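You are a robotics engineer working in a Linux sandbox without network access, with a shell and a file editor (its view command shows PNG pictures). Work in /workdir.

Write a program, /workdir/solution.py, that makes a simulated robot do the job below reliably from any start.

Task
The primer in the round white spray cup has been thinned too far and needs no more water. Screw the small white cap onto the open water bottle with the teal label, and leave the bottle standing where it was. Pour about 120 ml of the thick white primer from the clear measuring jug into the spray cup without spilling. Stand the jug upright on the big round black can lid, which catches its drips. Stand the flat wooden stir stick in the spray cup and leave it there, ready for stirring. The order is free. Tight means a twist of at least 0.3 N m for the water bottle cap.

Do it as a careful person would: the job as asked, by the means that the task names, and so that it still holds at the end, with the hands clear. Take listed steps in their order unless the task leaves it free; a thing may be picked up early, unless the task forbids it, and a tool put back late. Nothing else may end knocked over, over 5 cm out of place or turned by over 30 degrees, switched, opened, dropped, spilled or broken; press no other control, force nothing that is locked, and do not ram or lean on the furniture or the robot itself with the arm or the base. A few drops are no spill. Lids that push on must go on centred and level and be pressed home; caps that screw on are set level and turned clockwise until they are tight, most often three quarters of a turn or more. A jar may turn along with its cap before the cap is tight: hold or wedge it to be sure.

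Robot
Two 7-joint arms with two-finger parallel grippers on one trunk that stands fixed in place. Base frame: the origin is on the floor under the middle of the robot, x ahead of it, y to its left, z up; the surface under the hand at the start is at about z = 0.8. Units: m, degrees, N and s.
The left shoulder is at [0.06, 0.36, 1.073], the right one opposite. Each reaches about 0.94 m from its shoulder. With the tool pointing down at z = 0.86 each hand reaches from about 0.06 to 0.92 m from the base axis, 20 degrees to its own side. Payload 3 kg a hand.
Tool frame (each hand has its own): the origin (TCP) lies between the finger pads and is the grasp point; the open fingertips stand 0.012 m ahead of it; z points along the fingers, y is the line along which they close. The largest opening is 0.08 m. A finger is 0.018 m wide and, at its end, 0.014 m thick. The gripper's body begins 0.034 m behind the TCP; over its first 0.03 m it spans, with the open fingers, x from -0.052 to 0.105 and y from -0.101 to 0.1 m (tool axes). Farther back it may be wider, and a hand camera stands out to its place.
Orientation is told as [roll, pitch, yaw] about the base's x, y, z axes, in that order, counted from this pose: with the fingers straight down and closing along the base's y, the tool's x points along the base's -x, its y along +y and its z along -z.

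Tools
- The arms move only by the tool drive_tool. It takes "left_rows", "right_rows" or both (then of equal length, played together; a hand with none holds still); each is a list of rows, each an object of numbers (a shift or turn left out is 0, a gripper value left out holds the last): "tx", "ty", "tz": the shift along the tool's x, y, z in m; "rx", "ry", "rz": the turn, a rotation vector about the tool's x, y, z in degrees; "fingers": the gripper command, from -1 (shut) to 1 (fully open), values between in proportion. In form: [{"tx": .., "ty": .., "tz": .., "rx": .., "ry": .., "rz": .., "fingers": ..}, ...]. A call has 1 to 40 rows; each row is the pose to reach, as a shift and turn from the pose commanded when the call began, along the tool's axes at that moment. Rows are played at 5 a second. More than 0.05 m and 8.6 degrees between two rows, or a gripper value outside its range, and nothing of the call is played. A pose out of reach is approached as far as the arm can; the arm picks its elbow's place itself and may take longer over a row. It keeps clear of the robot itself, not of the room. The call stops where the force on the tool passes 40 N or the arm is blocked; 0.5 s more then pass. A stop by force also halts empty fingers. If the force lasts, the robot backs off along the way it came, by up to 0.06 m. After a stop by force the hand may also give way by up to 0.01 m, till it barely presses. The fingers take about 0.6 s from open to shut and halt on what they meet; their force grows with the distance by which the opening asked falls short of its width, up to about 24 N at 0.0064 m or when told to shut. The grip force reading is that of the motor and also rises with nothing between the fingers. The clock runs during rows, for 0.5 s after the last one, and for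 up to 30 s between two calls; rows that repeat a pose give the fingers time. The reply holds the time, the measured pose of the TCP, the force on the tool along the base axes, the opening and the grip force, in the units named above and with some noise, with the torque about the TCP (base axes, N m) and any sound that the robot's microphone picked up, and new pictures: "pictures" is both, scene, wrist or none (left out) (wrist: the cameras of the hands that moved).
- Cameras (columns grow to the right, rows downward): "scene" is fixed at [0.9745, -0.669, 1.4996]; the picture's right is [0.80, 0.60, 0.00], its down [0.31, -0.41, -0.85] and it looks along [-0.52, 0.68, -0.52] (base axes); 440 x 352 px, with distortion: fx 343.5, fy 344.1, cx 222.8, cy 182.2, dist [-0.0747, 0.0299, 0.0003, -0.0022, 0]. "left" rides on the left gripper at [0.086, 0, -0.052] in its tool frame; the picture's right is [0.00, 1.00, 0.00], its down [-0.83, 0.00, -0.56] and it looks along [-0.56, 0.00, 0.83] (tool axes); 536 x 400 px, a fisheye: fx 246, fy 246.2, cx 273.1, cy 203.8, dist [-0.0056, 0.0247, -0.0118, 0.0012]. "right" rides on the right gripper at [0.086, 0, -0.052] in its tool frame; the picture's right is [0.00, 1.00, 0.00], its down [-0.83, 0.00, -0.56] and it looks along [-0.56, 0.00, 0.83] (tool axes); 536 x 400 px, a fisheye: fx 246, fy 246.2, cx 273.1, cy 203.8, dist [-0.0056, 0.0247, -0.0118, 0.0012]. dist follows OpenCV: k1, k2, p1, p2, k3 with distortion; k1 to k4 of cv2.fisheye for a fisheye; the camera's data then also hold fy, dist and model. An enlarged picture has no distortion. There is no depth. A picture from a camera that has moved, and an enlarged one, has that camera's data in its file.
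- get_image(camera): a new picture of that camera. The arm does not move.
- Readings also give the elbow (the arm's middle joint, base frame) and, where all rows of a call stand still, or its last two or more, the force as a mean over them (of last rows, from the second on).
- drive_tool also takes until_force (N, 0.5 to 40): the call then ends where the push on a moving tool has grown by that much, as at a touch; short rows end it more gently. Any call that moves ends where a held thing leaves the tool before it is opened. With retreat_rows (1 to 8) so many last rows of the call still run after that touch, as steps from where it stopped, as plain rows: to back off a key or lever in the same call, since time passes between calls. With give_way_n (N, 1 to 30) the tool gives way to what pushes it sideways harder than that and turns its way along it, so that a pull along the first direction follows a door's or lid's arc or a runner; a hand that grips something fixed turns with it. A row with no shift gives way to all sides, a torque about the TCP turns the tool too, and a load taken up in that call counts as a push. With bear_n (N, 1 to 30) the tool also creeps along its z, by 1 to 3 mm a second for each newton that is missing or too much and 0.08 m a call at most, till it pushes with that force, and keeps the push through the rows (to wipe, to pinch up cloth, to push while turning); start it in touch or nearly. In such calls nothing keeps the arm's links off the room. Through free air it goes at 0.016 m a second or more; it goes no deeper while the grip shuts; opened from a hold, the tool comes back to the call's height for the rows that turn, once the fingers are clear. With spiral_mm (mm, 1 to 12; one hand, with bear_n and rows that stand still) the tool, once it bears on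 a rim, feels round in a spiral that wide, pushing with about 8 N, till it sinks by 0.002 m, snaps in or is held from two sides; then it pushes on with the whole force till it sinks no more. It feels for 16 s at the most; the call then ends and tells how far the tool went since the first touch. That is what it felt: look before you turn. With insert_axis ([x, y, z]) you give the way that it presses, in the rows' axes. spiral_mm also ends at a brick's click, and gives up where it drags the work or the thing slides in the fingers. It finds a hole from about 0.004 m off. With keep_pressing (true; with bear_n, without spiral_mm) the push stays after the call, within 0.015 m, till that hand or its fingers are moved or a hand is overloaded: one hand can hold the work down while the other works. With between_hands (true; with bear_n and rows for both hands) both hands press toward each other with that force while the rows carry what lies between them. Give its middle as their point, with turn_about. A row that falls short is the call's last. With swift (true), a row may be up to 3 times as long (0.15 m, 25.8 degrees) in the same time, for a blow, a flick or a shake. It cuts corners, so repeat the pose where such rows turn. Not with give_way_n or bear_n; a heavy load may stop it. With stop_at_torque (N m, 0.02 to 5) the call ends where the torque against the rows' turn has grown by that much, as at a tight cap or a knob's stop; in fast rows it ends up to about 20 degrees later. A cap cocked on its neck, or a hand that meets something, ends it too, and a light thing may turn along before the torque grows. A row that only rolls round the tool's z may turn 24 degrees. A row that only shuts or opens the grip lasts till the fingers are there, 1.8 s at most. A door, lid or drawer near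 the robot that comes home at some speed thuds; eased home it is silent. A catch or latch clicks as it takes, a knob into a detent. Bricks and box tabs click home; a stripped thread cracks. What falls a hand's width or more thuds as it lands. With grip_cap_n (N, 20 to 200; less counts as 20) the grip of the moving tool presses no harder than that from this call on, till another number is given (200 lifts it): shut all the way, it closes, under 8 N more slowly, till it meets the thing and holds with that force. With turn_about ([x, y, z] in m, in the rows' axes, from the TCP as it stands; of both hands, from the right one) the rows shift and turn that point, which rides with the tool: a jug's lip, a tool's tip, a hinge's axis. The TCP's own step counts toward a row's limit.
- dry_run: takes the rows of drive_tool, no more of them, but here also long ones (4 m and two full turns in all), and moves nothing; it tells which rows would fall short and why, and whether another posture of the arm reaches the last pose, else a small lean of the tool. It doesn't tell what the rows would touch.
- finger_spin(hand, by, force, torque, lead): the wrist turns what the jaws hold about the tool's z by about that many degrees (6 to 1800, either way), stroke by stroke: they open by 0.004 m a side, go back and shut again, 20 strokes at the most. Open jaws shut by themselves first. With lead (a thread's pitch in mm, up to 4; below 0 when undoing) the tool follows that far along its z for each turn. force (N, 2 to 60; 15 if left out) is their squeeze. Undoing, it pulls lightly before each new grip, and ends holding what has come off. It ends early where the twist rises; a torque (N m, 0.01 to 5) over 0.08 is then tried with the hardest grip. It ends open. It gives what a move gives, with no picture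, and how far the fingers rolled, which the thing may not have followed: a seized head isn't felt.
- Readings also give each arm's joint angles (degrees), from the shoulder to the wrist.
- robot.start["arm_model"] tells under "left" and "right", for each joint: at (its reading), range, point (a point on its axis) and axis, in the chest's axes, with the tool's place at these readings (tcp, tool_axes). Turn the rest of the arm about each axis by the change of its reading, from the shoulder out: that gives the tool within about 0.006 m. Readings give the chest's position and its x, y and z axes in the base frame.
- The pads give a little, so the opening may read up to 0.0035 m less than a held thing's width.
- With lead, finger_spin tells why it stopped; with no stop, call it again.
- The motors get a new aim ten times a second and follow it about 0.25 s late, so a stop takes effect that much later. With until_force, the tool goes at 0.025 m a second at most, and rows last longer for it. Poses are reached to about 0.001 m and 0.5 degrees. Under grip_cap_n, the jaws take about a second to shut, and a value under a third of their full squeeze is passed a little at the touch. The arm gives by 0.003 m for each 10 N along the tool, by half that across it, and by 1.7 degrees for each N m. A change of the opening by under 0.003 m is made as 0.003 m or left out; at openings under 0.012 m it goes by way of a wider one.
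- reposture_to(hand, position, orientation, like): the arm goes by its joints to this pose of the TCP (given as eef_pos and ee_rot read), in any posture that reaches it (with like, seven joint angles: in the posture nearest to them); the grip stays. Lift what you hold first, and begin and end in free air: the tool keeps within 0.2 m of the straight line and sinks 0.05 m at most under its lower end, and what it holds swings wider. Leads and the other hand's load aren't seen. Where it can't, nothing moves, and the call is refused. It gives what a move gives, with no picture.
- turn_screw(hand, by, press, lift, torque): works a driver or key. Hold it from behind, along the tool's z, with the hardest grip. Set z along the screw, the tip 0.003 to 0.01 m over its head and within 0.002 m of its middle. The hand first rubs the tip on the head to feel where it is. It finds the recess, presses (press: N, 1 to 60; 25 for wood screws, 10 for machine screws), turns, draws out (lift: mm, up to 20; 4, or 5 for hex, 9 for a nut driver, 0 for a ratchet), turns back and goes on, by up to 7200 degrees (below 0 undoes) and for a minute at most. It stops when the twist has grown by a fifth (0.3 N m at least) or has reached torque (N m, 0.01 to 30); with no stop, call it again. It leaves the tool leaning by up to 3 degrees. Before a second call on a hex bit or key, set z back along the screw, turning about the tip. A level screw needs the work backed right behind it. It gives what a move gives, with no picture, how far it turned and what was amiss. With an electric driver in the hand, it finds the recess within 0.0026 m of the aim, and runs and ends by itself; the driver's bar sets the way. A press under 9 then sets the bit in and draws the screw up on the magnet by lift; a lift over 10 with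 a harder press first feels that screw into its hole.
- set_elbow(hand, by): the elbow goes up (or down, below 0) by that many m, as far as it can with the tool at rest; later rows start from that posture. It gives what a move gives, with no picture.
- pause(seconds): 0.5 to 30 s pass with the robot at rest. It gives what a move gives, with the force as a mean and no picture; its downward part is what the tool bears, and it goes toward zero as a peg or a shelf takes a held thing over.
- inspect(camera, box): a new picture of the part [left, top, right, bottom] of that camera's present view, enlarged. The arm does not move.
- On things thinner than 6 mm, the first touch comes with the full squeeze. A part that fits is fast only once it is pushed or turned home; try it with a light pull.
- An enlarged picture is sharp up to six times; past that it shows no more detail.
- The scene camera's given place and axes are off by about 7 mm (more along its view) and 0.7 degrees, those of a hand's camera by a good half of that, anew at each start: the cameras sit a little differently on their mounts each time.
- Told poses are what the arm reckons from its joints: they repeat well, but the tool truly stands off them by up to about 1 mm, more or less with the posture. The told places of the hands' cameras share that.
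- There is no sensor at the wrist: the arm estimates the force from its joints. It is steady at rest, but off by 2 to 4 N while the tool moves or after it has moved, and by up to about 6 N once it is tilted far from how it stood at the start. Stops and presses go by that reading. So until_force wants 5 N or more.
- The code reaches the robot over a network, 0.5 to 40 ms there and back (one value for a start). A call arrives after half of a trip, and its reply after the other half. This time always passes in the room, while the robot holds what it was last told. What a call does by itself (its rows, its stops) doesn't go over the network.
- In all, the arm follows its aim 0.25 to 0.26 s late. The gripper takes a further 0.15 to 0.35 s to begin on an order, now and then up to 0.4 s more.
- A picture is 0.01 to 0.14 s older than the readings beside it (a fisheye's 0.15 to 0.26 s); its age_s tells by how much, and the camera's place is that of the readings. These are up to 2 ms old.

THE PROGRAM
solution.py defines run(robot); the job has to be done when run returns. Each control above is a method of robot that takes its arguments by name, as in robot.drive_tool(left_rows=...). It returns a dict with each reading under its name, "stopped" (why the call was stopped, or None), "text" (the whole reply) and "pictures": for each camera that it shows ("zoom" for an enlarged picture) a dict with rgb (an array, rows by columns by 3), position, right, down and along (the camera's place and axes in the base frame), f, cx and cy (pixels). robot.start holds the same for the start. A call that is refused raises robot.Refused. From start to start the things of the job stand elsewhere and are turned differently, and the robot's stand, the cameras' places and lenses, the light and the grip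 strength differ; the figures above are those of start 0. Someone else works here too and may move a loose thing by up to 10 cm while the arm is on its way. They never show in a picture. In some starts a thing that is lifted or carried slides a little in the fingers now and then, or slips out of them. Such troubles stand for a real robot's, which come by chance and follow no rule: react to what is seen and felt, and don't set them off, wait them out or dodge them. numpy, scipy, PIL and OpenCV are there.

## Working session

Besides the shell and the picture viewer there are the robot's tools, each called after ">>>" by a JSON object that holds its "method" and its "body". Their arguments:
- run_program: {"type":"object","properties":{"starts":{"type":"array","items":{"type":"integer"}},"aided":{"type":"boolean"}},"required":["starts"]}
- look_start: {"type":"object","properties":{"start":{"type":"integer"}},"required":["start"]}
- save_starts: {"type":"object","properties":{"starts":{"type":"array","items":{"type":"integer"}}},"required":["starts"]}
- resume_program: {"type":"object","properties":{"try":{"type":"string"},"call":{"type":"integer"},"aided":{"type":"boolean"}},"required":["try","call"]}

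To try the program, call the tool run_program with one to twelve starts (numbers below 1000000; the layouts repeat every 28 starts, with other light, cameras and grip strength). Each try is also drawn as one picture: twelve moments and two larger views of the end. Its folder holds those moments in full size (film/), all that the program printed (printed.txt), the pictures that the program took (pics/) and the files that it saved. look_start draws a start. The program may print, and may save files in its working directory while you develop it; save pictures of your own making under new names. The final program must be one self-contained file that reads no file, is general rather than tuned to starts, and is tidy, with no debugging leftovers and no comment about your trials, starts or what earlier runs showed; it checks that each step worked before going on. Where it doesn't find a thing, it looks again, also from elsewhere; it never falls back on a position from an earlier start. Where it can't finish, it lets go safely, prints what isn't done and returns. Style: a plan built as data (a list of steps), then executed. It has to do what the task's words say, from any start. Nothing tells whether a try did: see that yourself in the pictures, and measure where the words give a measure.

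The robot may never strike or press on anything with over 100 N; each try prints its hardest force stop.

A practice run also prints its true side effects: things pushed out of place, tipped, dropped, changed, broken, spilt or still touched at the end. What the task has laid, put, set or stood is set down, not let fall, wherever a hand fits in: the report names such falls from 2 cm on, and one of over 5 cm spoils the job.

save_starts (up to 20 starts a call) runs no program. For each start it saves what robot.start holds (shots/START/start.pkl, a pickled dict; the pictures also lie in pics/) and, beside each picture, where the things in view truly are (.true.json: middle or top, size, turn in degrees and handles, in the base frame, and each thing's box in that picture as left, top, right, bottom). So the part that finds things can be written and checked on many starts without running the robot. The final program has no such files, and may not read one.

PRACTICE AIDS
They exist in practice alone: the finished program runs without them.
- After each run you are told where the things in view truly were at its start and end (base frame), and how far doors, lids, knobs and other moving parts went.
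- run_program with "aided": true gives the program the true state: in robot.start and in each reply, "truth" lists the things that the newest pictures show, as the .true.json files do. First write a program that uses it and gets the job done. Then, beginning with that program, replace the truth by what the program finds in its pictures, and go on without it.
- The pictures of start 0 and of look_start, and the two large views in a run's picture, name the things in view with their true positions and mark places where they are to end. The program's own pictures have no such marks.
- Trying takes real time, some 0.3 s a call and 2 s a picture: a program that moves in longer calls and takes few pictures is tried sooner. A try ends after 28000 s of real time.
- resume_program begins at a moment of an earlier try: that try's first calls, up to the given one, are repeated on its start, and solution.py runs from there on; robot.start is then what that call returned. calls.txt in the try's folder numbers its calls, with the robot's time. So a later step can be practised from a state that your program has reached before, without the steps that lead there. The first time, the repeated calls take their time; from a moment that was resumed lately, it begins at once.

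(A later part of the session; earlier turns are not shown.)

```bash
cd /workdir && cat parts/30_find.py
```

```text
# ----------------------------------------------------------------------------- finding things

# Round things as (radius, height) along their outside, from the foot up.
PROFILES = {
    "cup": [(0.0677 - 4.8 * (h - 0.038) ** 2, h) for h in np.linspace(0.002, 0.104, 18)] + [(0.0388, 0.118)],
    "bottle": [(0.027, 0.0), (0.0305, 0.008), (0.031, 0.075), (0.031, 0.125), (0.0295, 0.14), (0.0255, 0.158),
               (0.0165, 0.184), (0.015, 0.202)],
    "jug": [(0.048, 0.003), (0.0512, 0.048)],        # the primer in it, which is all that stands out
    "can": [(0.083, 0.0), (0.084, 0.188)],
    "lid": [(0.084, 0.0), (0.084, 0.007)],
    "cap": [(0.015, 0.0), (0.015, 0.01)],
}
CUP_MOUTH, CUP_TOP = 0.0325, BENCH + 0.119
BOTTLE_TOP = BENCH + 0.199
STICK_LENGTH = 0.305
# Half the stick's width along its length, from the painted paddle's tip to the grip's end.
STICK_WIDTHS = [(0.0, 0.014), (0.212, 0.014), (0.232, 0.0108), (0.252, 0.0108), (0.272, 0.014), (0.305, 0.014)]
JUG_TOP, SPOUT_TIP = 0.145, 0.072
WORK_AREA = ((0.12, 1.02), (-0.62, 0.6))


def silhouette(eye, feet, profile, count):
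    """The outlines, seen from `eye`, of a round thing that stands at each of `feet`."""
    r, z = np.transpose(profile)
    feet = np.asarray(feet, float)[..., None, :]
    sight = feet + z.mean() * Z - eye
    distance = np.linalg.norm(sight, axis=-1, keepdims=True)
    sight = sight / distance
    across = unit(np.cross(sight, Z) + 1e-9 * X)
    a = np.radians((np.arange(count) + 0.5) * 360 / count)[:, None]
    around = across * np.cos(a) + np.cross(sight, across) * np.sin(a)
    spread = 0.0
    for _ in range(3):
        normal = around - spread * sight
        level = np.hypot(normal[..., :1], normal[..., 1:2]) + 1e-9
        reach = level * r + normal[..., 2:] * (z - z.mean())
        spread = reach.max(-1, keepdims=True) / distance
    best = reach.argmax(-1)[..., None]
    return feet + normal / level * r[best] * (X + Y) + z[best] * Z


def circle(centre, radius, count=72):
    return np.asarray(centre, float)[..., None, :] + radius * heading(np.arange(count) * 360 / count)


def edge_steps(view, outline, reach, parts=1, closed=True):
    """Log colours just inside and just outside an outline, and the visible length (px) of each piece."""
    pixels = view.project(outline)
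    edge = np.roll(pixels, -1, -2) - pixels
    sense = np.sign((pixels[..., 0] * edge[..., 1] - pixels[..., 1] * edge[..., 0]).sum(-1))
    if not closed:
        pixels, edge = pixels[..., :-1, :], edge[..., :-1, :]
    length = np.linalg.norm(edge, axis=-1) + 1e-9
    out = np.stack([edge[..., 1], -edge[..., 0]], -1) * (sense[..., None] / length)[..., None]
    shares = (np.arange(parts) + 0.5) / parts
    middle = np.concatenate([pixels + s * edge for s in shares], -2)
    out, length = np.concatenate([out] * parts, -2), np.concatenate([length] * parts, -1)
    tones = view.tones(reach)
    seen = view.read(view.clear, middle) > 0
    return view.read(tones, middle - reach * out), view.read(tones, middle + reach * out), length * seen, length


def teal(tone):
    return (tone[..., 1] + tone[..., 2]) / 2 - tone[..., 0]


def whiter(inside, outside):
    neutral = np.exp(-(np.ptp(inside, axis=-1) / 0.45) ** 2)
    return np.tanh((inside - outside)[..., 1:].mean(-1) / 0.25) * neutral


def paler(inside, outside):
    return np.tanh((inside - outside)[..., 1:].mean(-1) / 0.25)


def darker(inside, outside):
    return np.tanh((outside - inside).mean(-1) / 0.7)


def bluer(inside, outside):
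    return np.tanh((teal(inside) - teal(outside)) / 0.3)


def greener(inside, outside):
    return darker(inside, outside) * (0.5 + 0.5 * np.tanh((inside[..., 1] - inside[..., 0]) / 0.15))


CUES = {"cup": whiter, "jug": whiter, "cap": whiter, "lid": darker, "bottle": bluer, "can": greener}


def evidence(views, outline_in, cue, reach, parts=1):
    """How well (-1 to 1) an outline stands out, over the views that show it."""
    total = weight = 0.0
    for view in views:
        inside, outside, seen, length = edge_steps(view, outline_in(view), reach, parts)
        size = np.minimum(length.sum(-1) / parts / 100, 1.5) / length.sum(-1)
        total = total + (cue(inside, outside) * seen).sum(-1) * size
        weight = weight + seen.sum(-1) * size
    return total / (weight + 0.12 * len(views) ** 0.5)


def climb(score, start, steps, tolerance=0.03):
    """The parameters near `start` at which the score peaks, and the score there."""
    start, steps = np.asarray(start, float), np.asarray(steps, float)
    simplex = np.vstack([np.zeros(len(start)), np.eye(len(start))])
    best = optimize.minimize(lambda v: -score(start + v * steps), simplex[0], method="Nelder-Mead",
                             options={"initial_simplex": simplex, "xatol": tolerance, "fatol": 1e-3})
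    return start + best.x * steps, -best.fun


def peaks(scores, places, count, spacing):
    """The best few places that lie at least `spacing` apart."""
    scores, places, found = scores.ravel().copy(), places.reshape(-1, 3), []
    for _ in range(count):
        found.append(places[scores.argmax()])
        scores[np.linalg.norm(places - found[-1], axis=1) < spacing] = -np.inf
    return found


def spot(views, name, area=WORK_AREA, taken=()):
    """The foot of a round thing within an area and its evidence; `taken` lists (place, radius) to leave out."""
    profile, cue = PROFILES[name], CUES[name]
    small, parts = name == "cap", 3 if name in ("bottle", "can") else 1
    step = 0.005 if small else 0.01
    scale = max(1.0, min(v.focal[0] for v in views) / 250)

    def score(feet, count, reach, parts):
        return evidence(views, lambda v: silhouette(v.pose.p, feet, profile, count), cue, reach * scale, parts)

    feet = grid(*area, step)
    scores = score(feet, 6 if small else 12, 2.5 if small else 3.5, 1)
    for place, radius in taken:
        scores[np.hypot(*np.moveaxis((feet - place)[..., :2], -1, 0)) < radius] = -1
    tries = [climb(lambda xy: score(at(xy, BENCH), 36, 2.0, parts), foot[:2], [step / 2] * 2, 0.1)
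             for foot in peaks(scores, feet, 4, 0.03)]
    xy, strength = max(tries, key=lambda t: t[1])
    return Pose(at(xy, BENCH)), strength


def snap(views, outline_in, start, slack, spans=(8, 4, 2, 2), sign=1):
    """Fit an outline to the nearest edges that are brighter inside (darker with sign -1, either with 0).

    `outline_in(view, parameters)` gives its points; `slack` is how far each parameter may be off.
    Returns the parameters and the share of the visible outline that lies on such an edge.
    """
    fit, slack = np.array(start, float), np.asarray(slack, float)
    share = 0.0
    for span in spans:
        offsets = np.arange(-span - 1, span + 1.01, 0.5)
        slopes, misses, weights = [], [], []
        for view in views:
            pixels = view.project(outline_in(view, fit))
            along = np.roll(pixels, -1, 0) - np.roll(pixels, 1, 0)
            sense = np.sign(np.sum(pixels[:, 0] * along[:, 1] - pixels[:, 1] * along[:, 0]))
            out = sense * unit(np.stack([along[:, 1], -along[:, 0]], -1) + 1e-9)
            probes = pixels[:, None] + offsets[:, None] * out[:, None]
            tone = view.read(view.pale, probes)
            fall = sign * (tone[:, :-2] - tone[:, 2:]) / (tone.mean(1, keepdims=True) + 15)
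            if not sign:
                tone = view.read(view.tones(2), probes)
                fall = np.linalg.norm(tone[:, :-2] - tone[:, 2:], axis=-1) / 1.7
            rank = np.arange(len(pixels))
            best = 1 + (fall * np.exp(-0.5 * (offsets[1:-1] / span) ** 2))[:, 1:-1].argmax(1)
            before, peak, after = (fall[rank, best + k] for k in (-1, 0, 1))
            bend = np.minimum(before + after - 2 * peak, -1e-6)
            miss = offsets[1:-1][best] + 0.5 * np.clip(0.5 * (before - after) / bend, -1, 1)
            seen = view.read(view.clear, probes).all(1)
            moved = [view.project(outline_in(view, fit + 0.01 * step)) - pixels for step in np.diag(slack)]
            slopes.append(100 * np.einsum("pnk,nk->np", np.array(moved), out)[seen])
            misses.append(miss[seen])
            weights.append(np.clip(peak[seen] / 0.04 - 0.3, 0, 1))
        slope, miss, weight = (np.concatenate(part) for part in (slopes, misses, weights))
        if len(miss) < 12:
            return fit, 0.0
        step = np.zeros(len(fit))
        for width in np.geomspace(span, max(0.15 * span, 0.5), 8):
            trust = weight / (1 + ((miss - slope @ step) / width) ** 2) ** 2
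            step = np.linalg.solve((slope.T * trust) @ slope + np.eye(len(fit)),
                                   slope.T @ (trust * miss) - (fit - start) / slack)
        fit += step * slack
        share = np.mean((np.abs(miss - slope @ step) < 1.0) & (weight > 0.4))
    return fit, share


def densify(corners, spacing):
    """Points at about this spacing along a closed polygon."""
    corners = np.asarray(corners, float)
    return np.concatenate([np.linspace(a, b, max(1, round(np.linalg.norm(b - a) / spacing)), endpoint=False)
                           for a, b in zip(corners, np.roll(corners, -1, 0))])


def lying(x, y, yaw, z=BENCH):
    return Pose((x, y, z), turn(Z, yaw))


def yaw_of(pose):
    return azimuth(pose.R[:, 0])


STICK_OUTLINE = densify([(x, -w, 0.003) for x, w in STICK_WIDTHS] + [(x, w, 0.003) for x, w in STICK_WIDTHS[::-1]], 0.004)


def spot_stick(views, area=WORK_AREA):
    """The stick on the bench (origin at the paddle's tip, x toward the grip) and its evidence."""
    step = 0.004
    points = grid(*[(low - 0.16, high + 0.16) for low, high in area], step)
    layers = []
    for view in views:
        rgb, seen = view.sample(points)
        seen &= unit(points - view.pose.p)[..., 2] < -0.45
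        layers.append((np.log(blur(rgb[..., 1:].mean(-1), 0.7) + 15), ndimage.binary_erosion(seen, iterations=2)))
    tries = []
    for yaw in range(0, 180, 5):
        along, across = heading(yaw)[:2], heading(yaw + 90)[:2] * 0.024 / step
        line = np.zeros((73, 73), np.float32)
        cv2.line(line, *(tuple(np.rint(36 + k * along[::-1]).astype(int)) for k in (-36, 36)), 1)
        total, count = 0.0, 0.5
        for tone, seen in layers:
            sides = [np.roll(tone, np.rint(k * across).astype(int), (0, 1)) for k in (-1, 1)]
            total, count = total + np.clip(tone - np.maximum(*sides), -0.1, 0.3) * seen, count + seen
        ridge = cv2.filter2D((total / count).astype(np.float32), -1, line / line.sum())[40:-40, 40:-40]
        tries.append((ridge.max(), yaw, points[40:-40, 40:-40].reshape(-1, 3)[ridge.argmax()]))
    tries.sort(key=lambda t: -t[0])
    others = [t for t in tries if abs(wrap(2 * (t[1] - tries[0][1]))) > 40]
    scale = max(1.0, min(v.focal[0] for v in views) / 250)
    centred = STICK_OUTLINE - STICK_LENGTH / 2 * X

    def score(fit):
        return evidence(views, lambda v: lying(*fit) @ centred, paler, 2.0 * scale)

    starts = [(*(middle + shift * heading(yaw))[:2], yaw)
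              for _, yaw, middle in (tries[0], others[0]) for shift in (-0.04, -0.015, 0, 0.015, 0.04)]
    fit, strength = max((climb(score, start, (0.004, 0.004, 2), 0.1) for start in starts), key=lambda t: t[1])
    ends = []
    for end in (1, -1):
        samples = [view.sample(lying(*fit) @ (end * np.linspace(0.03, 0.14, 12)[:, None] * X)) for view in views]
        ends.append(np.median(np.concatenate([woodiness(rgb)[seen] for rgb, seen in samples] + [[0]])))
    return lying(fit[0], fit[1], fit[2] + 180 * (ends[0] < ends[1])) @ Pose(-STICK_LENGTH / 2 * X), strength


def fit_stick(views, guess):
    fit, share = snap(views, lambda v, p: lying(*p) @ STICK_OUTLINE, (*guess.p[:2], yaw_of(guess)), (0.01, 0.01, 3))
    return lying(*fit), share


def fit_held_stick(view, guess):
    """The held stick in the tool's frame, near `guess`; it pivots easily about the line between the fingers."""
    def placed(p):
        pivot = 0.011 * Z
        return Pose(pivot + p[:3], turn(Y, p[3]) @ turn(Z, p[4])) @ Pose(-pivot) @ guess

    tries = [snap([view], lambda v, p: v.tool @ placed(p) @ STICK_OUTLINE, (0, 0, 0, pitch, 0),
                  (0.004, 0.001, 0.001, 3, 1), (8, 4, 3, 2), 0) for pitch in (0, -3, 3, -7, 7, -12, 12)]
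    fit, share = max(tries, key=lambda t: t[1])
    return placed(fit), share


def fit_round(views, name, guess):
    """The exact foot of a round thing near `guess`."""
    fit, share = snap(views, lambda v, p: silhouette(v.pose.p, at(p, guess.p[2]), PROFILES[name], 120),
                      guess.p[:2], (0.01, 0.01), (16, 8, 4, 2, 2), -1 if name == "lid" else 1)
    return Pose(at(fit, guess.p[2]), guess.R), share


def bore(height):
    """The jug's inner radius at this height above its foot."""
    return 0.0482 + 0.066 * height


def fit_primer(view, guess):
    """The jug's foot and the primer's height in it, from a view straight down into the jug."""
    def surface(_, p):
        return circle((p[0], p[1], guess.p[2] + p[2]), bore(p[2]), 180)

    tries = [snap([view], surface, (*guess.p[:2], level), (0.02, 0.02, 0.05), (24, 12, 6, 3, 2))
             for level in (0.025, 0.05, 0.075)]
    fit, share = max(tries, key=lambda t: t[1])
    return at(fit, guess.p[2]), fit[2], share


SPOUT_EDGE = densify([(0.051, -0.0325, JUG_TOP), (0.06, -0.021, JUG_TOP), (0.068, -0.01, JUG_TOP), (SPOUT_TIP, 0, JUG_TOP),
                      (0.068, 0.01, JUG_TOP), (0.06, 0.021, JUG_TOP), (0.051, 0.0325, JUG_TOP)], 0.002)[:-32]
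HANDLE_EDGE = densify([(-0.064, 0.0105, 0.134), (-0.09, 0.0105, 0.132), (-0.099, 0, 0.128), (-0.09, -0.0105, 0.132),
                       (-0.064, -0.0105, 0.134)], 0.002)[:-10]


def fit_spout(view, foot):
    """The azimuth of the jug's spout, by the faint edges of spout and handle, and by how much it beats others."""
    yaws = np.arange(0, 360, 1.0)
    frames = Rotation.from_euler("z", yaws[:, None], degrees=True).as_matrix()
    reach = max(1.0, view.focal[0] / 400)
    scores = 0.0
    for edge in (SPOUT_EDGE, HANDLE_EDGE):
        inside, outside, seen, _ = edge_steps(view, foot + np.einsum("aij,nj->ani", frames, edge), reach, closed=False)
        contrast = np.tanh(np.abs(inside - outside).mean(-1) / 0.15)
        scores = scores + (contrast * seen).sum(-1) / (seen.sum(-1) + 10)
    scores = ndimage.gaussian_filter1d(scores, 1.0, mode="wrap")
    best = yaws[scores.argmax()]
    return best, scores.max() - scores[np.abs(wrap(yaws - best)) > 25].max()


def fit_neck(view, guess, squeeze=X):
    """The bottle's foot, by the dark ring of its open neck seen from above; a grip along `squeeze` makes it oval."""
    def ring(centre, radius, oval, count):
        spokes = circle((0, 0, 0), radius, count)
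        return np.asarray(centre)[..., None, :] + spokes * (1 + oval / 2) - 1.5 * oval * np.outer(spokes @ squeeze, squeeze)

    x, y = guess.p[:2]
    centres = grid((x - 0.012, x + 0.012), (y - 0.012, y + 0.012), 0.0005, BOTTLE_TOP).reshape(-1, 3)
    tries = []
    for oval in (0, 0.04, 0.08, 0.12):
        inside, line, outside = (np.log(view.read(view.pale, view.project(ring(centres, r, oval, 24))) + 15)
                                 for r in (0.0104, 0.0121, 0.0138))
        dark = (np.tanh((inside - line) / 0.2) + np.tanh((outside - line) / 0.2)).mean(-1)
        tries.append((dark.max(), (*centres[dark.argmax(), :2], 0.0114, oval)))
    fit, share = snap([view], lambda v, p: ring(at(p, BOTTLE_TOP), p[2], p[3], 90), max(tries)[1],
                      (0.002, 0.002, 0.0004, 0.04), (8, 6, 4, 2))
    return Pose(at(fit, BENCH)), share


def fit_held_cap(views):
    """The middle of the held cap's open end in the tool's frame, as seen by that hand's camera."""
    def outline(view, p):
        cap = view.tool @ Pose(p, DOWN)
        return cap @ silhouette(cap.inverse() @ view.pose.p, (0, 0, 0), PROFILES["cap"], 120)

    tries = [snap(views, outline, (0, 0, depth), (0.003, 0.001, 0.003), (20, 10, 5, 3)) for depth in (0.010, 0.013, 0.016, 0.019)]
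    return max(tries, key=lambda t: t[1])
```

```bash
cd /workdir && cat parts/40_reach.py parts/45_liquid.py parts/50_rig.py
```

```text
# ----------------------------------------------------------------------------- reach and clearance

SIDES = {"left": 1, "right": -1}
OTHER = {"left": "right", "right": "left"}
WRIST = np.array([0, 0, -0.207])                 # the wrist's middle on the tool's axis
CAMERA = np.array([0.086, 0, -0.052])

# Things as upright cylinders: (offset along the thing's x, radius, height).
BULK = {
    "cup": [(0, 0.068, 0.075), (0, 0.06, 0.092), (0, 0.052, 0.106), (0, 0.042, 0.12)],
    "bottle": [(0, 0.031, 0.145), (0, 0.028, 0.165), (0, 0.022, 0.18), (0, 0.016, 0.203)],
    "jug": [(0, 0.06, 0.145), (0.052, 0.02, 0.145), (-0.072, 0.012, 0.139), (-0.09, 0.012, 0.137)],
    "can": [(0, 0.09, 0.19)],
    "lid": [(0, 0.084, 0.009)],
    "cap": [(0, 0.015, 0.01)],
    "stick": [(x, 0.015, 0.004) for x in np.linspace(0.014, 0.291, 16)],
    "stood stick": [(0, 0.1, 0.31)],
}


def shoulder(hand):
    return np.array([0.06, 0.36 * SIDES[hand], 1.073])


def spare_reach(hand, tool):
    """How much farther the arm could stretch than this pose asks."""
    way = shoulder(hand) - tool @ WRIST
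    along = way @ tool.R[:, 2]
    return 0.719 - math.hypot(along, np.linalg.norm(way - along * tool.R[:, 2]) - 0.088)


def wrist_roll(hand, tool):
    """The tool's yaw, counted on within the last joint's travel, and how far it is from that travel's middle."""
    z = tool.R[:, 2]
    upright = turn(np.cross(z, -Z) + 1e-9 * X, math.degrees(math.acos(np.clip(-z[2], -1, 1))))
    middle = azimuth(tool.p - shoulder(hand)) - 45 * SIDES[hand]
    off = wrap(azimuth(-(upright @ tool.R[:, 0])) - middle)
    return middle + off, off


def box_points(*ranges, spacing=0.011):
    """Points over the faces of a box."""
    axes = [np.linspace(low, high, 1 + math.ceil(abs(high - low) / spacing)) for low, high in ranges]
    return np.array([p for p in itertools.product(*axes) if any(v in r for v, r in zip(p, ranges))])


def tube_points(radius, low, high, spacing=0.02):
    return circle(np.linspace(low, high, 1 + math.ceil((high - low) / spacing))[:, None] * Z, radius, 20).reshape(-1, 3)


HAND_BODY = np.concatenate([
    box_points((-0.02, 0.02), (-0.102, 0.102), (-0.103, -0.034), spacing=0.014),
    box_points((-0.053, -0.03), (-0.016, 0.016), (-0.078, -0.04)),
    box_points((0.075, 0.108), (-0.013, 0.013), (-0.085, -0.048)),
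    box_points((0.02, 0.075), (-0.013, 0.013), (-0.11, -0.08), spacing=0.02),
    box_points((-0.03, 0.03), (-0.09, 0.104), (-0.148, -0.106), spacing=0.025),
    tube_points(0.048, -0.28, -0.105)])
JUG_BODY = np.concatenate([circle(h * Z, bore(h) + 0.002, 28) for h in np.linspace(0, JUG_TOP, 9)]
                          + [box_points((-0.101, -0.087), (-0.011, 0.011), (0.035, 0.138)), [(SPOUT_TIP, 0, JUG_TOP)]])


def finger_points(opening):
    half = opening / 2
    finger = np.concatenate([box_points((-0.009, 0.009), (half, half + 0.014), (-0.008, 0.012)),
                             box_points((-0.011, 0.011), (half + 0.006, half + 0.027), (-0.034, -0.01))])
    return np.concatenate([finger, finger * (1, -1, 1)])


def hand_points(opening):
    return np.concatenate([HAND_BODY, finger_points(opening)])


def clearance(things, points, but=()):
    """The least gap between points (or balls, with a radius each) and the things not named in `but`."""
    least = 1.0
    for name, pose in things.items():
        if name not in but:
            offset, radius, height = np.transpose(BULK[name])
            axes = pose @ (offset[:, None] * X)
            out = np.hypot(points[:, :1] - axes[:, 0], points[:, 1:2] - axes[:, 1]) - radius
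            up = points[:, 2:3] - axes[:, 2] - height
            gaps = np.where((out > 0) & (up > 0), np.hypot(out, up), np.maximum(out, up))
            least = min(least, (gaps - points[:, 3:].sum(1, keepdims=True)).min())
    return least


HAND_BALLS = np.array([(0, y, -0.068, 0.042) for y in (-0.07, -0.025, 0.025, 0.07)]
                      + [(0.09, 0, -0.066, 0.028), (-0.04, 0, -0.06, 0.026), (0, 0, -0.13, 0.05),
                         (0, -0.06, -0.127, 0.04), (0, 0.065, -0.127, 0.04)])


class Arm:
    """An arm's joints, which follow the tool with the least motion, as the robot's do."""

    def __init__(self, model, chest):
        self.zero = np.radians(model["at"])
        self.low, self.high = np.radians(model["range"]).T
        self.points, self.axes = chest @ model["point"], unit(model["axis"]) @ chest.R.T
        self.tool = chest @ Pose(model["tcp"], Rotation.from_matrix(np.transpose(model["tool_axes"])).as_matrix())

    def frames(self, joints):
        """A point on each joint's axis, those axes, and the tool."""
        turns = Rotation.from_rotvec(self.axes * (joints - self.zero)[:, None]).as_matrix()
        p, R, points, axes = np.zeros(3), np.eye(3), np.empty((7, 3)), np.empty((7, 3))
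        for k in range(7):
            points[k], axes[k], R = p + R @ self.points[k], R @ self.axes[k], R @ turns[k]
            p = points[k] - R @ self.points[k]
        return points, axes, Pose(p, R) @ self.tool

    def track(self, joints, goal):
        """The joints after a short step of the tool to `goal`, or None where they cannot follow."""
        for _ in range(8):
            points, axes, tool = self.frames(joints)
            miss = np.concatenate([goal.p - tool.p, 0.5 * np.cross(tool.R.T, goal.R.T).sum(0)])
            if np.abs(miss).max() < 0.0015:
                return joints
            slope = np.hstack([np.cross(axes, tool.p - points), axes]).T
            for _ in range(2):
                step = slope.T @ np.linalg.solve(slope @ slope.T + 1e-4 * np.eye(6), miss)
                stuck = ((joints >= self.high) & (step > 0)) | ((joints <= self.low) & (step < 0))
                if not stuck.any():
                    break
                slope[:, stuck] = 0
            joints = np.clip(joints + step * min(1.0, 0.3 / np.abs(step).max()), self.low, self.high)
        return None

    def balls(self, joints):
        """The arm's links and then its hand as balls (x, y, z, radius)."""
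        points, axes, tool = self.frames(joints)
        elbow, wrist, side = points[3], points[4], axes[5]
        fore = axes[4] * np.sign(axes[4] @ (elbow - wrist))
        links = [(*(points[1] + (points[2] - points[1]) * share), 0.07) for share in (0.3, 0.6, 0.9)]
        links += [(*(elbow + aside * axes[3]), 0.062) for aside in (-0.05, 0.05)]
        links += [(*(wrist + back * fore + aside * side), radius) for back, aside, radius in
                  ((0.33, 0, 0.06), (0.24, 0, 0.06), (0.17, 0.045, 0.055), (0.085, 0.08, 0.04), (0, 0.095, 0.052),
                   (0, 0.05, 0.052), (0, 0, 0.055))]
        links += [(*(tool @ (depth * Z)), 0.05) for depth in (-0.19, -0.24)]
        return np.vstack([links, np.column_stack([tool @ HAND_BALLS[:, :3], HAND_BALLS[:, 3]])])


def sweep(hand, start, goal, stride=0.16, swing=25):
    """Poses from start to goal that turn the way the wrist can; a plain yaw keeps what is held level."""
    yaw = wrist_roll(hand, goal)[0] - wrist_roll(hand, start)[0]
    rest = Pose(goal.p, turn(Z, -yaw) @ goal.R)
    shift, angle = start.gap(rest)
    count = 1 + int(max(shift / stride, (abs(yaw) + angle) / swing))
    steps = [(share, start.toward(rest, share)) for share in np.arange(1, count + 1) / count]
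    return [Pose(pose.p, turn(Z, yaw * share) @ pose.R) for share, pose in steps]


def paced(start, waypoints, pace=1.0):
    """The way through the waypoints in steps that fit a row; a lower pace makes them shorter."""
    steps = []
    for here, there in zip([start, *waypoints], waypoints):
        shift, angle = here.gap(there)
        count = math.ceil(max(shift / 0.042, angle / 7.5) / pace - 0.01)
        steps += [here.toward(there, (k + 1) / count) for k in range(count)]
    return steps


def raised(pose, points, floor):
    """The pose, lifted if need be so that all these points of the tool are above the floor."""
    return pose + max(0.0, floor - (pose @ points)[:, 2].min()) * Z


def rest_pose(hand):
    return Pose((0.34, 0.54 * SIDES[hand], 1.24), DOWN)


# ----------------------------------------------------------------------------- primer in the jug

JUG_FLOOR = 0.003
LIP = 0.0578            # how far from the jug's axis the primer runs over


def millilitres(level):
    """What the upright jug holds up to this height."""
    low, high = bore(JUG_FLOOR), bore(level)
    return 1e6 * math.pi * (level - JUG_FLOOR) * (low * low + low * high + high * high) / 3


def kept_at(tilt):
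    """What stays in the jug (ml) when it is tilted this far toward its spout."""
    heights = np.linspace(JUG_FLOOR, JUG_TOP, 300)
    radius = bore(heights)
    shore = np.clip((LIP - (JUG_TOP - heights) / math.tan(math.radians(tilt))) / radius, -1, 1)
    wet = radius ** 2 * (np.arccos(shore) - shore * np.sqrt(1 - shore ** 2))
    return 1e6 * wet.mean() * (JUG_TOP - JUG_FLOOR)


def tilt_keeping(volume):
    tilts = np.arange(88.0, 20.0, -0.5)
    return float(np.interp(volume, [kept_at(tilt) for tilt in tilts], tilts))


# ----------------------------------------------------------------------------- the robot

class Rig:
    """The robot with its latest readings, moved by poses in the base frame."""

    def __init__(self, robot):
        self.robot, self.state = robot, robot.start
        self.mount = {hand: np.zeros(6) for hand in SIDES}
        self.lens = {hand: View(robot.start["pictures"][hand], self.tool(hand)) for hand in SIDES}
        chest = Pose(robot.start["chest position"], np.transpose(robot.start["chest axes"]))
        self.arms = {hand: Arm(robot.start["arm_model"][hand], chest) for hand in SIDES}

    def call(self, name, **arguments):
        try:
            reply = getattr(self.robot, name)(**arguments)
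        except self.robot.Refused as refusal:
            raise Trouble(f"{name} was refused: {refusal}") from refusal
        if "left_eef_pos" in reply:
            self.state = reply
        return reply

    def tool(self, hand):
        angles = Rotation.from_euler("xyz", self.state[f"{hand}_ee_rot"], degrees=True)
        return Pose(self.state[f"{hand}_eef_pos"], angles.as_matrix() @ DOWN)

    def opening(self, hand):
        return self.state[f"{hand}_width"]

    def joints(self, hand):
        return np.radians(self.state[f"{hand}_joint angles"])

    def rows(self, hand, poses, opening=None):
        now, rows = self.tool(hand), []
        for pose in poses:
            values = (*((pose.p - now.p) @ now.R), *now.turn_to(pose))
            rows.append(dict(zip(("tx", "ty", "tz", "rx", "ry", "rz"), map(float, values))))
            if opening is not None:
                rows[-1]["fingers"] = float(np.clip(opening / 0.04 - 1, -1, 1))
        return rows

    def can_follow(self, hand, waypoints):
        reply = self.call("dry_run", **{f"{hand}_rows": self.rows(hand, waypoints[:40])})
        return not any("fall short" in key for key in reply)

    def follow(self, paths, pace=1.0, opening=None, settle=2, **options):
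        """Lead each hand through its waypoints; returns why the move stopped early, or None."""
        steps = {hand: paced(self.tool(hand), waypoints, pace) for hand, waypoints in paths.items()}
        total = max(1, settle + max(map(len, steps.values())))
        for hand, poses in steps.items():
            poses += [paths[hand][-1]] * (total - len(poses))
        for first in range(0, total, 40):
            rows = {f"{hand}_rows": self.rows(hand, poses[first:first + 40], opening) for hand, poses in steps.items()}
            stopped = self.call("drive_tool", **rows, **options)["stopped"]
            if stopped:
                return stopped
        return None

    def move(self, hand, waypoints, **options):
        """Follow the waypoints and check that the hand got there."""
        stopped = self.follow({hand: waypoints}, **options)
        shift, angle = self.tool(hand).gap(waypoints[-1])
        if stopped or shift > 0.006 or angle > 3:
            raise Trouble(f"the {hand} hand ended {shift:.3f} m and {angle:.0f} degrees off its goal: {stopped}")

    def grip(self, hand, opening):
        """Drive the fingers to this opening; returns the opening they reach."""
        self.call("drive_tool", **{f"{hand}_rows": self.rows(hand, [self.tool(hand)] * 3, opening)})
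        return self.opening(hand)

    def view(self, hand, picture):
        return View(picture, self.tool(hand), self.opening(hand), self.mount[hand])

    def look(self, hand):
        return self.view(hand, self.call("get_image", camera=hand)["pictures"][hand])

    def zoom(self, hand, centre, radius):
        """An enlarged picture of a ball of this radius."""
        lens = self.lens[hand]
        ball = centre + radius * np.concatenate([np.eye(3), -np.eye(3), unit(list(itertools.product((-1, 1), repeat=3)))])
        pixels = lens.project(lens.tool @ self.tool(hand).inverse() @ ball)
        size = np.array(lens.rgb.shape[1::-1])
        side = np.clip(np.ptp(pixels, axis=0).max(), 60, 300)
        corner = np.clip((pixels.min(0) + pixels.max(0) - side) / 2, 0, size - side)
        box = [int(v) for v in (*corner, *(corner + side))]
        return self.view(hand, self.call("inspect", camera=hand, box=box)["pictures"]["zoom"])
```

```bash
cd /workdir && cat parts/60_bench.py parts/70_primer.py
```

```text
# ----------------------------------------------------------------------------- the bench

SURVEY = [((0.46, 0.20, 1.14), 0, -34), ((0.60, 0.22, 1.17), 0, 0),       # the left hand's place, yaw and lean
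          ((0.50, 0.25, 1.15), -80, 0), ((0.55, 0.25, 1.15), -165, 0)]
SURVEY_SHIFTS = [(0, 0, 0), (-0.08, 0.1, 0.03), (0.06, -0.03, 0.05)]
LEAST_EVIDENCE = {"cup": 0.42, "jug": 0.5, "lid": 0.45, "bottle": 0.28, "stick": 0.55, "cap": 0.4, "can": 0.12}
FINGERTIP = 0.0128                               # the TCP's height with the fingertips just over a surface
OPEN_HAND = hand_points(0.08)

Hold = namedtuple("Hold", "name grasp load")     # what a hand carries, where it took it, and the points of both


def strain(hand, *tools):
    """A cost that grows as the arm nears its full stretch or the wrist the end of its travel."""
    cost = 0.0
    for tool in tools:
        reach, roll = spare_reach(hand, tool), abs(wrist_roll(hand, tool)[1])
        if reach < 0.004 or roll > 170:
            return math.inf
        cost = max(cost, max(0.0, 1 - reach / 0.07) ** 2 + max(0.0, roll / 110 - 1))
    return cost


def crowding(gap, least, ample):
    """A cost for a clearance: none from `ample` on, unbearable under `least`."""
    return math.inf if gap < least else max(0.0, (ample - gap) / (ample - least))


def nearest_hand(place):
    return min(SIDES, key=lambda hand: apart(shoulder(hand), place))


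class Bench:
    """What is known of the things on the bench, and how the hands get about over it."""

    def __init__(self, robot):
        self.rig = Rig(robot)
        self.things, self.held, self.rest_joints = {}, {}, {}
        self.views, self.surveys = [], 0
        self.calibrated = dict.fromkeys(SIDES, False)

    def rehearse(self, hand, waypoints, beside=None):
        """The cost of a way for the arm's links and joints, and the joints at its end.

        `beside` gives the other arm's joints, if they will differ from what they are now.
        """
        arm, joints, trail = self.rig.arms[hand], self.rig.joints(hand), []
        for pose in paced(self.rig.tool(hand), waypoints, 2.0):
            joints = arm.track(joints, pose)
            if joints is None:
                return math.inf, None
            trail.append(joints)
        trail = trail[min(1, len(trail) - 1):] or [joints]
        balls = np.array([arm.balls(step) for step in trail])
        links, balls = balls[:, :-len(HAND_BALLS)].reshape(-1, 4), balls.reshape(-1, 1, 4)
        other = self.rig.arms[OTHER[hand]].balls(self.rig.joints(OTHER[hand]) if beside is None else beside)
        between = np.linalg.norm(balls[..., :3] - other[:, :3], axis=-1) - balls[..., 3] - other[:, 3]
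        room = min(clearance(self.things, links), (links[:, 2] - links[:, 3]).min() - BENCH)
        slack = np.degrees(np.minimum(trail - arm.low, arm.high - trail).min())
        return crowding(room, 0.008, 0.05) + crowding(between.min(), 0.015, 0.07) + crowding(slack, -1, 12), joints

    def choose(self, options, way_of, what, further=None):
        """The best of the options (cost, hand, ...) once its way, `way_of(hand, ...)`, has been rehearsed."""
        rehearsed = []
        for cost, *option in sorted(options, key=lambda o: o[0])[:400]:
            if cost == math.inf or len(rehearsed) > 40 or (len(rehearsed) > 2 and cost > min(r[0] for r in rehearsed)):
                break
            extra, joints = self.rehearse(option[0], way_of(*option))
            if extra < math.inf and further:
                extra += further(joints)
            if extra < math.inf:
                rehearsed.append((cost + extra, option))
        for _, option in sorted(rehearsed, key=lambda r: r[0])[:12]:
            if self.rig.can_follow(option[0], way_of(*option)):
                return option
        raise Trouble(f"no hand finds a way to {what}")

    def way_to(self, hand, goal, load=None, start=None):
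        """Waypoints that go up, across above everything on the bench, and down to the goal."""
        if load is None:
            load = self.held[hand].load if hand in self.held else OPEN_HAND
        floor = BENCH + 0.022 + max(height for name in ("bottle", *self.things) for _, _, height in BULK[name])
        first, last = (raised(pose, load, floor) for pose in (start or self.rig.tool(hand), goal))
        return [first] + [raised(pose, load, floor) for pose in sweep(hand, first, last)] + [goal]

    def turning(self, hand, goal):
        """A small cost for rolling the wrist from where it is to this pose."""
        return abs(wrist_roll(hand, goal)[0] - wrist_roll(hand, self.rig.tool(hand))[0]) / 300

    def park(self, *hands):
        rig = self.rig
        for hand in hands:
            rest = rest_pose(hand)
            if apart(rig.tool(hand).p, rest.p) > 0.01:
                way = self.way_to(hand, rest)
                rig.follow({hand: way if self.rehearse(hand, way)[1] is not None else [way[0] + 0.08 * Z]}, settle=0)
            like = self.rest_joints.setdefault(hand, rig.joints(hand))
            if apart(rig.tool(hand).p, rest.p) > 0.01 or np.degrees(np.abs(rig.joints(hand) - like).max()) > 25:
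                rig.call("reposture_to", hand=hand, position=rest.p.tolist(), orientation=[0, 0, 0],
                         like=np.degrees(like).tolist())

    def hover(self, hand, place, height, lean=-18):
        """Bring the hand's camera straight above a place."""
        if OTHER[hand] not in self.held:
            self.park(OTHER[hand])
        options = []
        for yaw in range(0, 360, 15):
            axes = tool_axes(yaw, lean)
            pose = Pose(at(place, height) - axes @ CAMERA, axes)
            options.append((strain(hand, pose) + self.turning(hand, pose), hand, pose))
        _, pose = self.choose(options, self.way_to, "look down on its work")
        self.rig.move(hand, self.way_to(hand, pose))

    # ------------------------------------------------------------------------- looking

    def survey(self):
        """Look over the whole bench with both hands, each time from other places, and note where things are."""
        rig, views = self.rig, {hand: [] for hand in SIDES}
        shift = SURVEY_SHIFTS[self.surveys % len(SURVEY_SHIFTS)]
        self.surveys += 1
        for place, yaw, lean in SURVEY:
            goals = {hand: Pose(np.add(place, shift) * (1, side, 1), tool_axes(side * yaw, lean))
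                     for hand, side in SIDES.items()}
            rig.follow({hand: sweep(hand, rig.tool(hand), goal) for hand, goal in goals.items()},
                       opening=0.08, pictures="wrist")
            for hand in SIDES:
                views[hand].append(rig.view(hand, rig.state["pictures"][hand]))
        rig.follow({hand: sweep(hand, rig.tool(hand), rest_pose(hand)) for hand in SIDES}, settle=0)
        self.park(*SIDES)
        for hand in SIDES:
            if not self.calibrated[hand]:
                rig.mount[hand], self.calibrated[hand] = calibrate(views[hand])
        self.views = views["left"] + views["right"]
        self.things = {name: pose for name, pose in self.things.items() if name not in LEAST_EVIDENCE}
        for name, least in LEAST_EVIDENCE.items():
            pose, strength = self.search(self.views, name, ((0.5, 1.3), WORK_AREA[1]) if name == "can" else WORK_AREA)
            if strength >= least:
                self.things[name] = pose

    def search(self, views, name, area):
        if name == "stick":
            return spot_stick(views, area)
        taken = [(pose @ (offset * X), radius + 0.01) for other, pose in self.things.items()
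                 if other != name and {other, name} != {"jug", "lid"} for offset, radius, _ in BULK[other]]
        return spot(views, name, area, taken)

    def need(self, *names):
        """Make sure that these things have been found."""
        for _ in SURVEY_SHIFTS:
            if any(name not in self.things for name in names):
                self.park(*self.rest_joints)
                self.survey()
        for name in names:
            if name not in self.things:
                raise Trouble(f"the {name} is nowhere to be seen")

    def confirm(self, name, hand):
        """Check that a thing still is where it was seen."""
        self.rig.look(hand), self.rig.look(OTHER[hand])

    def examine_cup(self, hand):
        self.park(OTHER[hand])
        cup = self.things["cup"]
        way = at(cup.p - shoulder(hand), 0)
        place = shoulder(hand) + unit(way) * min(np.linalg.norm(way) - 0.06, 0.72)
        self.rig.move(hand, self.way_to(hand, Pose(at(place, 1.1), tool_axes(azimuth(way)))))
        self.things["cup"], share = fit_round([self.rig.zoom(hand, cup.p + 0.06 * Z, 0.1)], "cup", cup)
        expect(share > 0.3, "the cup is not where it was")

    def is_bare(self, place):
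        """Whether the last survey showed plain wood around this place."""
        samples = [view.sample(circle(at(place, BENCH), 0.03, 16)) for view in self.views]
        return np.mean(np.concatenate([woodiness(rgb)[seen] > 0.15 for rgb, seen in samples] + [[0]])) > 0.75

    # ------------------------------------------------------------------------- taking and leaving

    def take(self, hand, name, widths, body):
        """Shut the fingers on a thing, whose points `body` gives in its own frame."""
        width, tool = self.rig.grip(hand, 0.0), self.rig.tool(hand)
        expect(widths[0] < width < widths[1], f"the fingers shut to {width:.4f} m, which is not the {name}")
        self.held[hand] = Hold(name, tool, np.concatenate([OPEN_HAND, tool.inverse() @ self.things.pop(name) @ body]))

    def lower(self, hand, goal):
        """Lower the hand until it, or what it holds, touches down at about this pose."""
        return self.rig.follow({hand: [goal + -0.012 * Z]}, pace=0.05, until_force=5)

    def release(self, hand):
        """Open the fingers gently and draw them back."""
        rig, width = self.rig, self.rig.opening(hand)
        for more in (0.003, 0.007, 0.011, 0.025):
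            rig.grip(hand, width + more)
        self.held.pop(hand, None)
        rig.follow({hand: [rig.tool(hand) @ Pose(-0.06 * Z)]}, pace=0.3, settle=0)

    def clear_hands(self):
        """Put back whatever is still carried, let go, and take both hands to rest."""
        rig = self.rig
        for hand in ("right", "left"):
            hold = self.held.get(hand)
            if hold and rig.opening(hand) > 0.002 and rig.tool(hand).gap(hold.grasp)[0] > 0.003:
                with contextlib.suppress(Trouble):
                    rig.move(hand, self.way_to(hand, hold.grasp + 0.03 * Z), pace=0.5)
                self.lower(hand, hold.grasp)
            if apart(rig.tool(hand).p, rest_pose(hand).p) > 0.01 or hold:
                self.release(hand)
                self.park(hand)


# ----------------------------------------------------------------------------- pouring the primer

PORTION, PORTION_SLACK = 120.0, 12.0             # ml
LID_TOP = BENCH + 0.008


def jug_grip(around, lean, flipped):
    """The tool in the jug's frame when it pinches the wall `around` degrees from the handle."""
    out, height = heading(180 + around), JUG_TOP - (0.024 - 0.0003 * abs(lean))
    z = unit(-Z - 0.066 * out)
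    y = unit(out - z * (out @ z)) * (-1 if flipped else 1)
    z = turn(y, lean) @ z
    return Pose((bore(height) + 0.001) * out + height * Z, np.column_stack([np.cross(y, z), y, z]))


def pouring(cup, way, tilt, above=0.024):
    """The jug with its spout over the cup's mouth, pointing along the azimuth `way`."""
    spout = Pose(at(cup.p, CUP_TOP + above) + 0.002 * heading(way), turn(Z, way) @ turn(Y, tilt))
    return spout @ Pose((-SPOUT_TIP, 0, -JUG_TOP))


class Primer:
    """Pours by the jug's tilt, measures by the level left in it, and stands the jug on the lid."""

    def __init__(self, bench):
        self.bench, self.rig = bench, bench.rig
        self.hand = self.grip = self.way = None
        self.full = self.left = None             # ml in the jug at first and now
        self.lag = 10.0                          # ml by which more runs out than the jug's shape says

    def is_poured(self):
        return self.full is not None and self.full - self.left > PORTION - PORTION_SLACK

    def is_on_lid(self):
        things = self.bench.things
        return "jug" in things and "lid" in things and apart(things["jug"].p, things["lid"].p) < 0.02

    def examine_jug(self):
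        bench = self.bench
        bench.need("jug", "lid")
        foot = bench.things["jug"].p
        foot = at(foot, LID_TOP if apart(foot, bench.things["lid"].p) < 0.084 else BENCH)
        hand = nearest_hand(foot)
        bench.hover(hand, foot, 1.17)
        view = self.rig.zoom(hand, foot + 0.13 * Z, 0.098)
        found, level, share = fit_primer(view, Pose(foot))
        expect(share > 0.5 and apart(found, foot) < 0.02, "the jug is not where it was")
        spout, lead = fit_spout(view, found)
        expect(lead > 0.1, "the jug's spout cannot be made out")
        bench.things["jug"], self.left = Pose(found, turn(Z, spout)), millilitres(level)
        self.full = self.full or self.left

    def grips(self, hand):
        """The ways for a hand to take the jug and later stand it on the lid, each with its cost."""
        things, fingers = self.bench.things, hand_points(0.03)
        lid = [Pose(at(things["lid"].p, LID_TOP), turn(Z, yaw)) for yaw in range(0, 360, 30)]
        for around, lean, flipped in itertools.product((26, -26, 36, -36, 50, -50), (0, 12, -12, 22, -22), (False, True)):
            grip = jug_grip(around, lean, flipped)
            grasp = things["jug"] @ grip
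            cost = (abs(around) / 50 + abs(lean) / 60 + strain(hand, grasp, grasp + 0.23 * Z)
                    + min(strain(hand, jug @ grip, jug @ grip + 0.22 * Z) for jug in lid)
                    + crowding(clearance(things, grasp @ fingers, ["jug"]), 0.006, 0.03))
            if cost < math.inf:
                yield cost, grip

    def plan_pour(self):
        bench = self.bench
        bench.need("jug", "cup", "lid", "bottle")
        bench.examine_cup(nearest_hand(bench.things["cup"].p))
        bench.park(*SIDES)
        jug, cup, options = bench.things["jug"], bench.things["cup"], []
        for hand in SIDES:
            home = azimuth(shoulder(hand) - cup.p)
            for (cost, grip), way in itertools.product(self.grips(hand), home + np.arange(-90, 91, 15)):
                poses = [pouring(cup, way, 45, 0.19), pouring(cup, way, 52), pouring(cup, way, 78)]
                cost += strain(hand, *(pose @ grip for pose in poses)) + abs(abs(way - home) - 50) / 200
                if cost < math.inf:
                    points = np.concatenate([grip @ HAND_BODY[::3], JUG_BODY[::2]])
                    gap = min(clearance(bench.things, pose @ points, ["jug", "cup"]) for pose in poses)
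                    options.append((cost + crowding(gap, 0.015, 0.06), hand, grip, way))

        def way_of(hand, grip, way):
            load = np.concatenate([OPEN_HAND, grip.inverse() @ JUG_BODY])
            return (bench.way_to(hand, jug @ grip) + bench.way_to(hand, pouring(cup, way, 45, 0.06) @ grip, load, jug @ grip)
                    + [pouring(cup, way, tilt) @ grip for tilt in (52, 78)])

        self.hand, self.grip, self.way = bench.choose(options, way_of, "pour")

    def plan_carry(self):
        bench = self.bench
        bench.park(*SIDES)
        options = [(cost, hand, grip) for hand in SIDES for cost, grip in self.grips(hand)]
        self.hand, self.grip = bench.choose(options, lambda hand, grip: bench.way_to(hand, bench.things["jug"] @ grip), "the jug")

    def take_jug(self):
        bench, rig, hand = self.bench, self.rig, self.hand
        grasp = bench.things["jug"] @ self.grip
        rig.move(hand, bench.way_to(hand, grasp + 0.05 * Z), opening=0.028)
        bench.confirm("jug", hand)
        rig.move(hand, [grasp], pace=0.3, until_force=8)
        bench.take(hand, "jug", (0.002, 0.009), JUG_BODY)
        rig.look(hand)
        rig.move(hand, [grasp + 0.03 * Z], pace=0.25)
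        rig.look(hand)

    def tip_jug(self):
        bench, rig, hand = self.bench, self.rig, self.hand
        cup = bench.things["cup"]

        def tilted(*tilts, above=0.024):
            return [pouring(cup, self.way, tilt, above) @ self.grip for tilt in tilts]

        ready, tilt = tilt_keeping(self.left) - 9, tilt_keeping(self.full - PORTION + self.lag)
        rig.move(hand, bench.way_to(hand, *tilted(45, above=0.06)), pace=0.6)
        bench.confirm("cup", hand)
        rig.zoom(OTHER[hand], cup.p + 0.15 * Z, 0.2)
        rig.move(hand, tilted(ready), pace=0.3)
        rig.move(hand, tilted(*np.linspace(ready, tilt, 30)[1:]))
        rig.look(hand), rig.zoom(OTHER[hand], cup.p + 0.13 * Z, 0.08)
        rig.call("pause", seconds=15)
        rig.look(hand), rig.zoom(OTHER[hand], cup.p + 0.13 * Z, 0.08)
        rig.move(hand, tilted(*np.linspace(tilt, ready, 8)[1:]))
        rig.call("pause", seconds=4)
        rig.move(hand, tilted(45, above=0.06), pace=0.3, settle=0)
        self.tilt = tilt

    def stand_jug(self):
        bench, rig, hand, grip = self.bench, self.rig, self.hand, self.grip
        points, options = np.concatenate([grip @ HAND_BODY[::2], JUG_BODY]), []
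        for yaw in range(0, 360, 15):
            jug = Pose(at(bench.things["lid"].p, LID_TOP), turn(Z, yaw))
            options.append((strain(hand, jug @ grip, jug @ grip + 0.22 * Z) + bench.turning(hand, jug @ grip)
                            + crowding(clearance(bench.things, jug @ points, ["lid", "stick"]), 0.01, 0.06), hand, jug))
        _, jug = bench.choose(options, lambda hand, jug: bench.way_to(hand, jug @ grip), "the lid")
        rig.move(hand, bench.way_to(hand, jug @ grip + 0.03 * Z), pace=0.6)
        bench.confirm("lid", hand)
        bench.lower(hand, jug @ grip)
        bench.release(hand)
        bench.things["jug"] = jug
```

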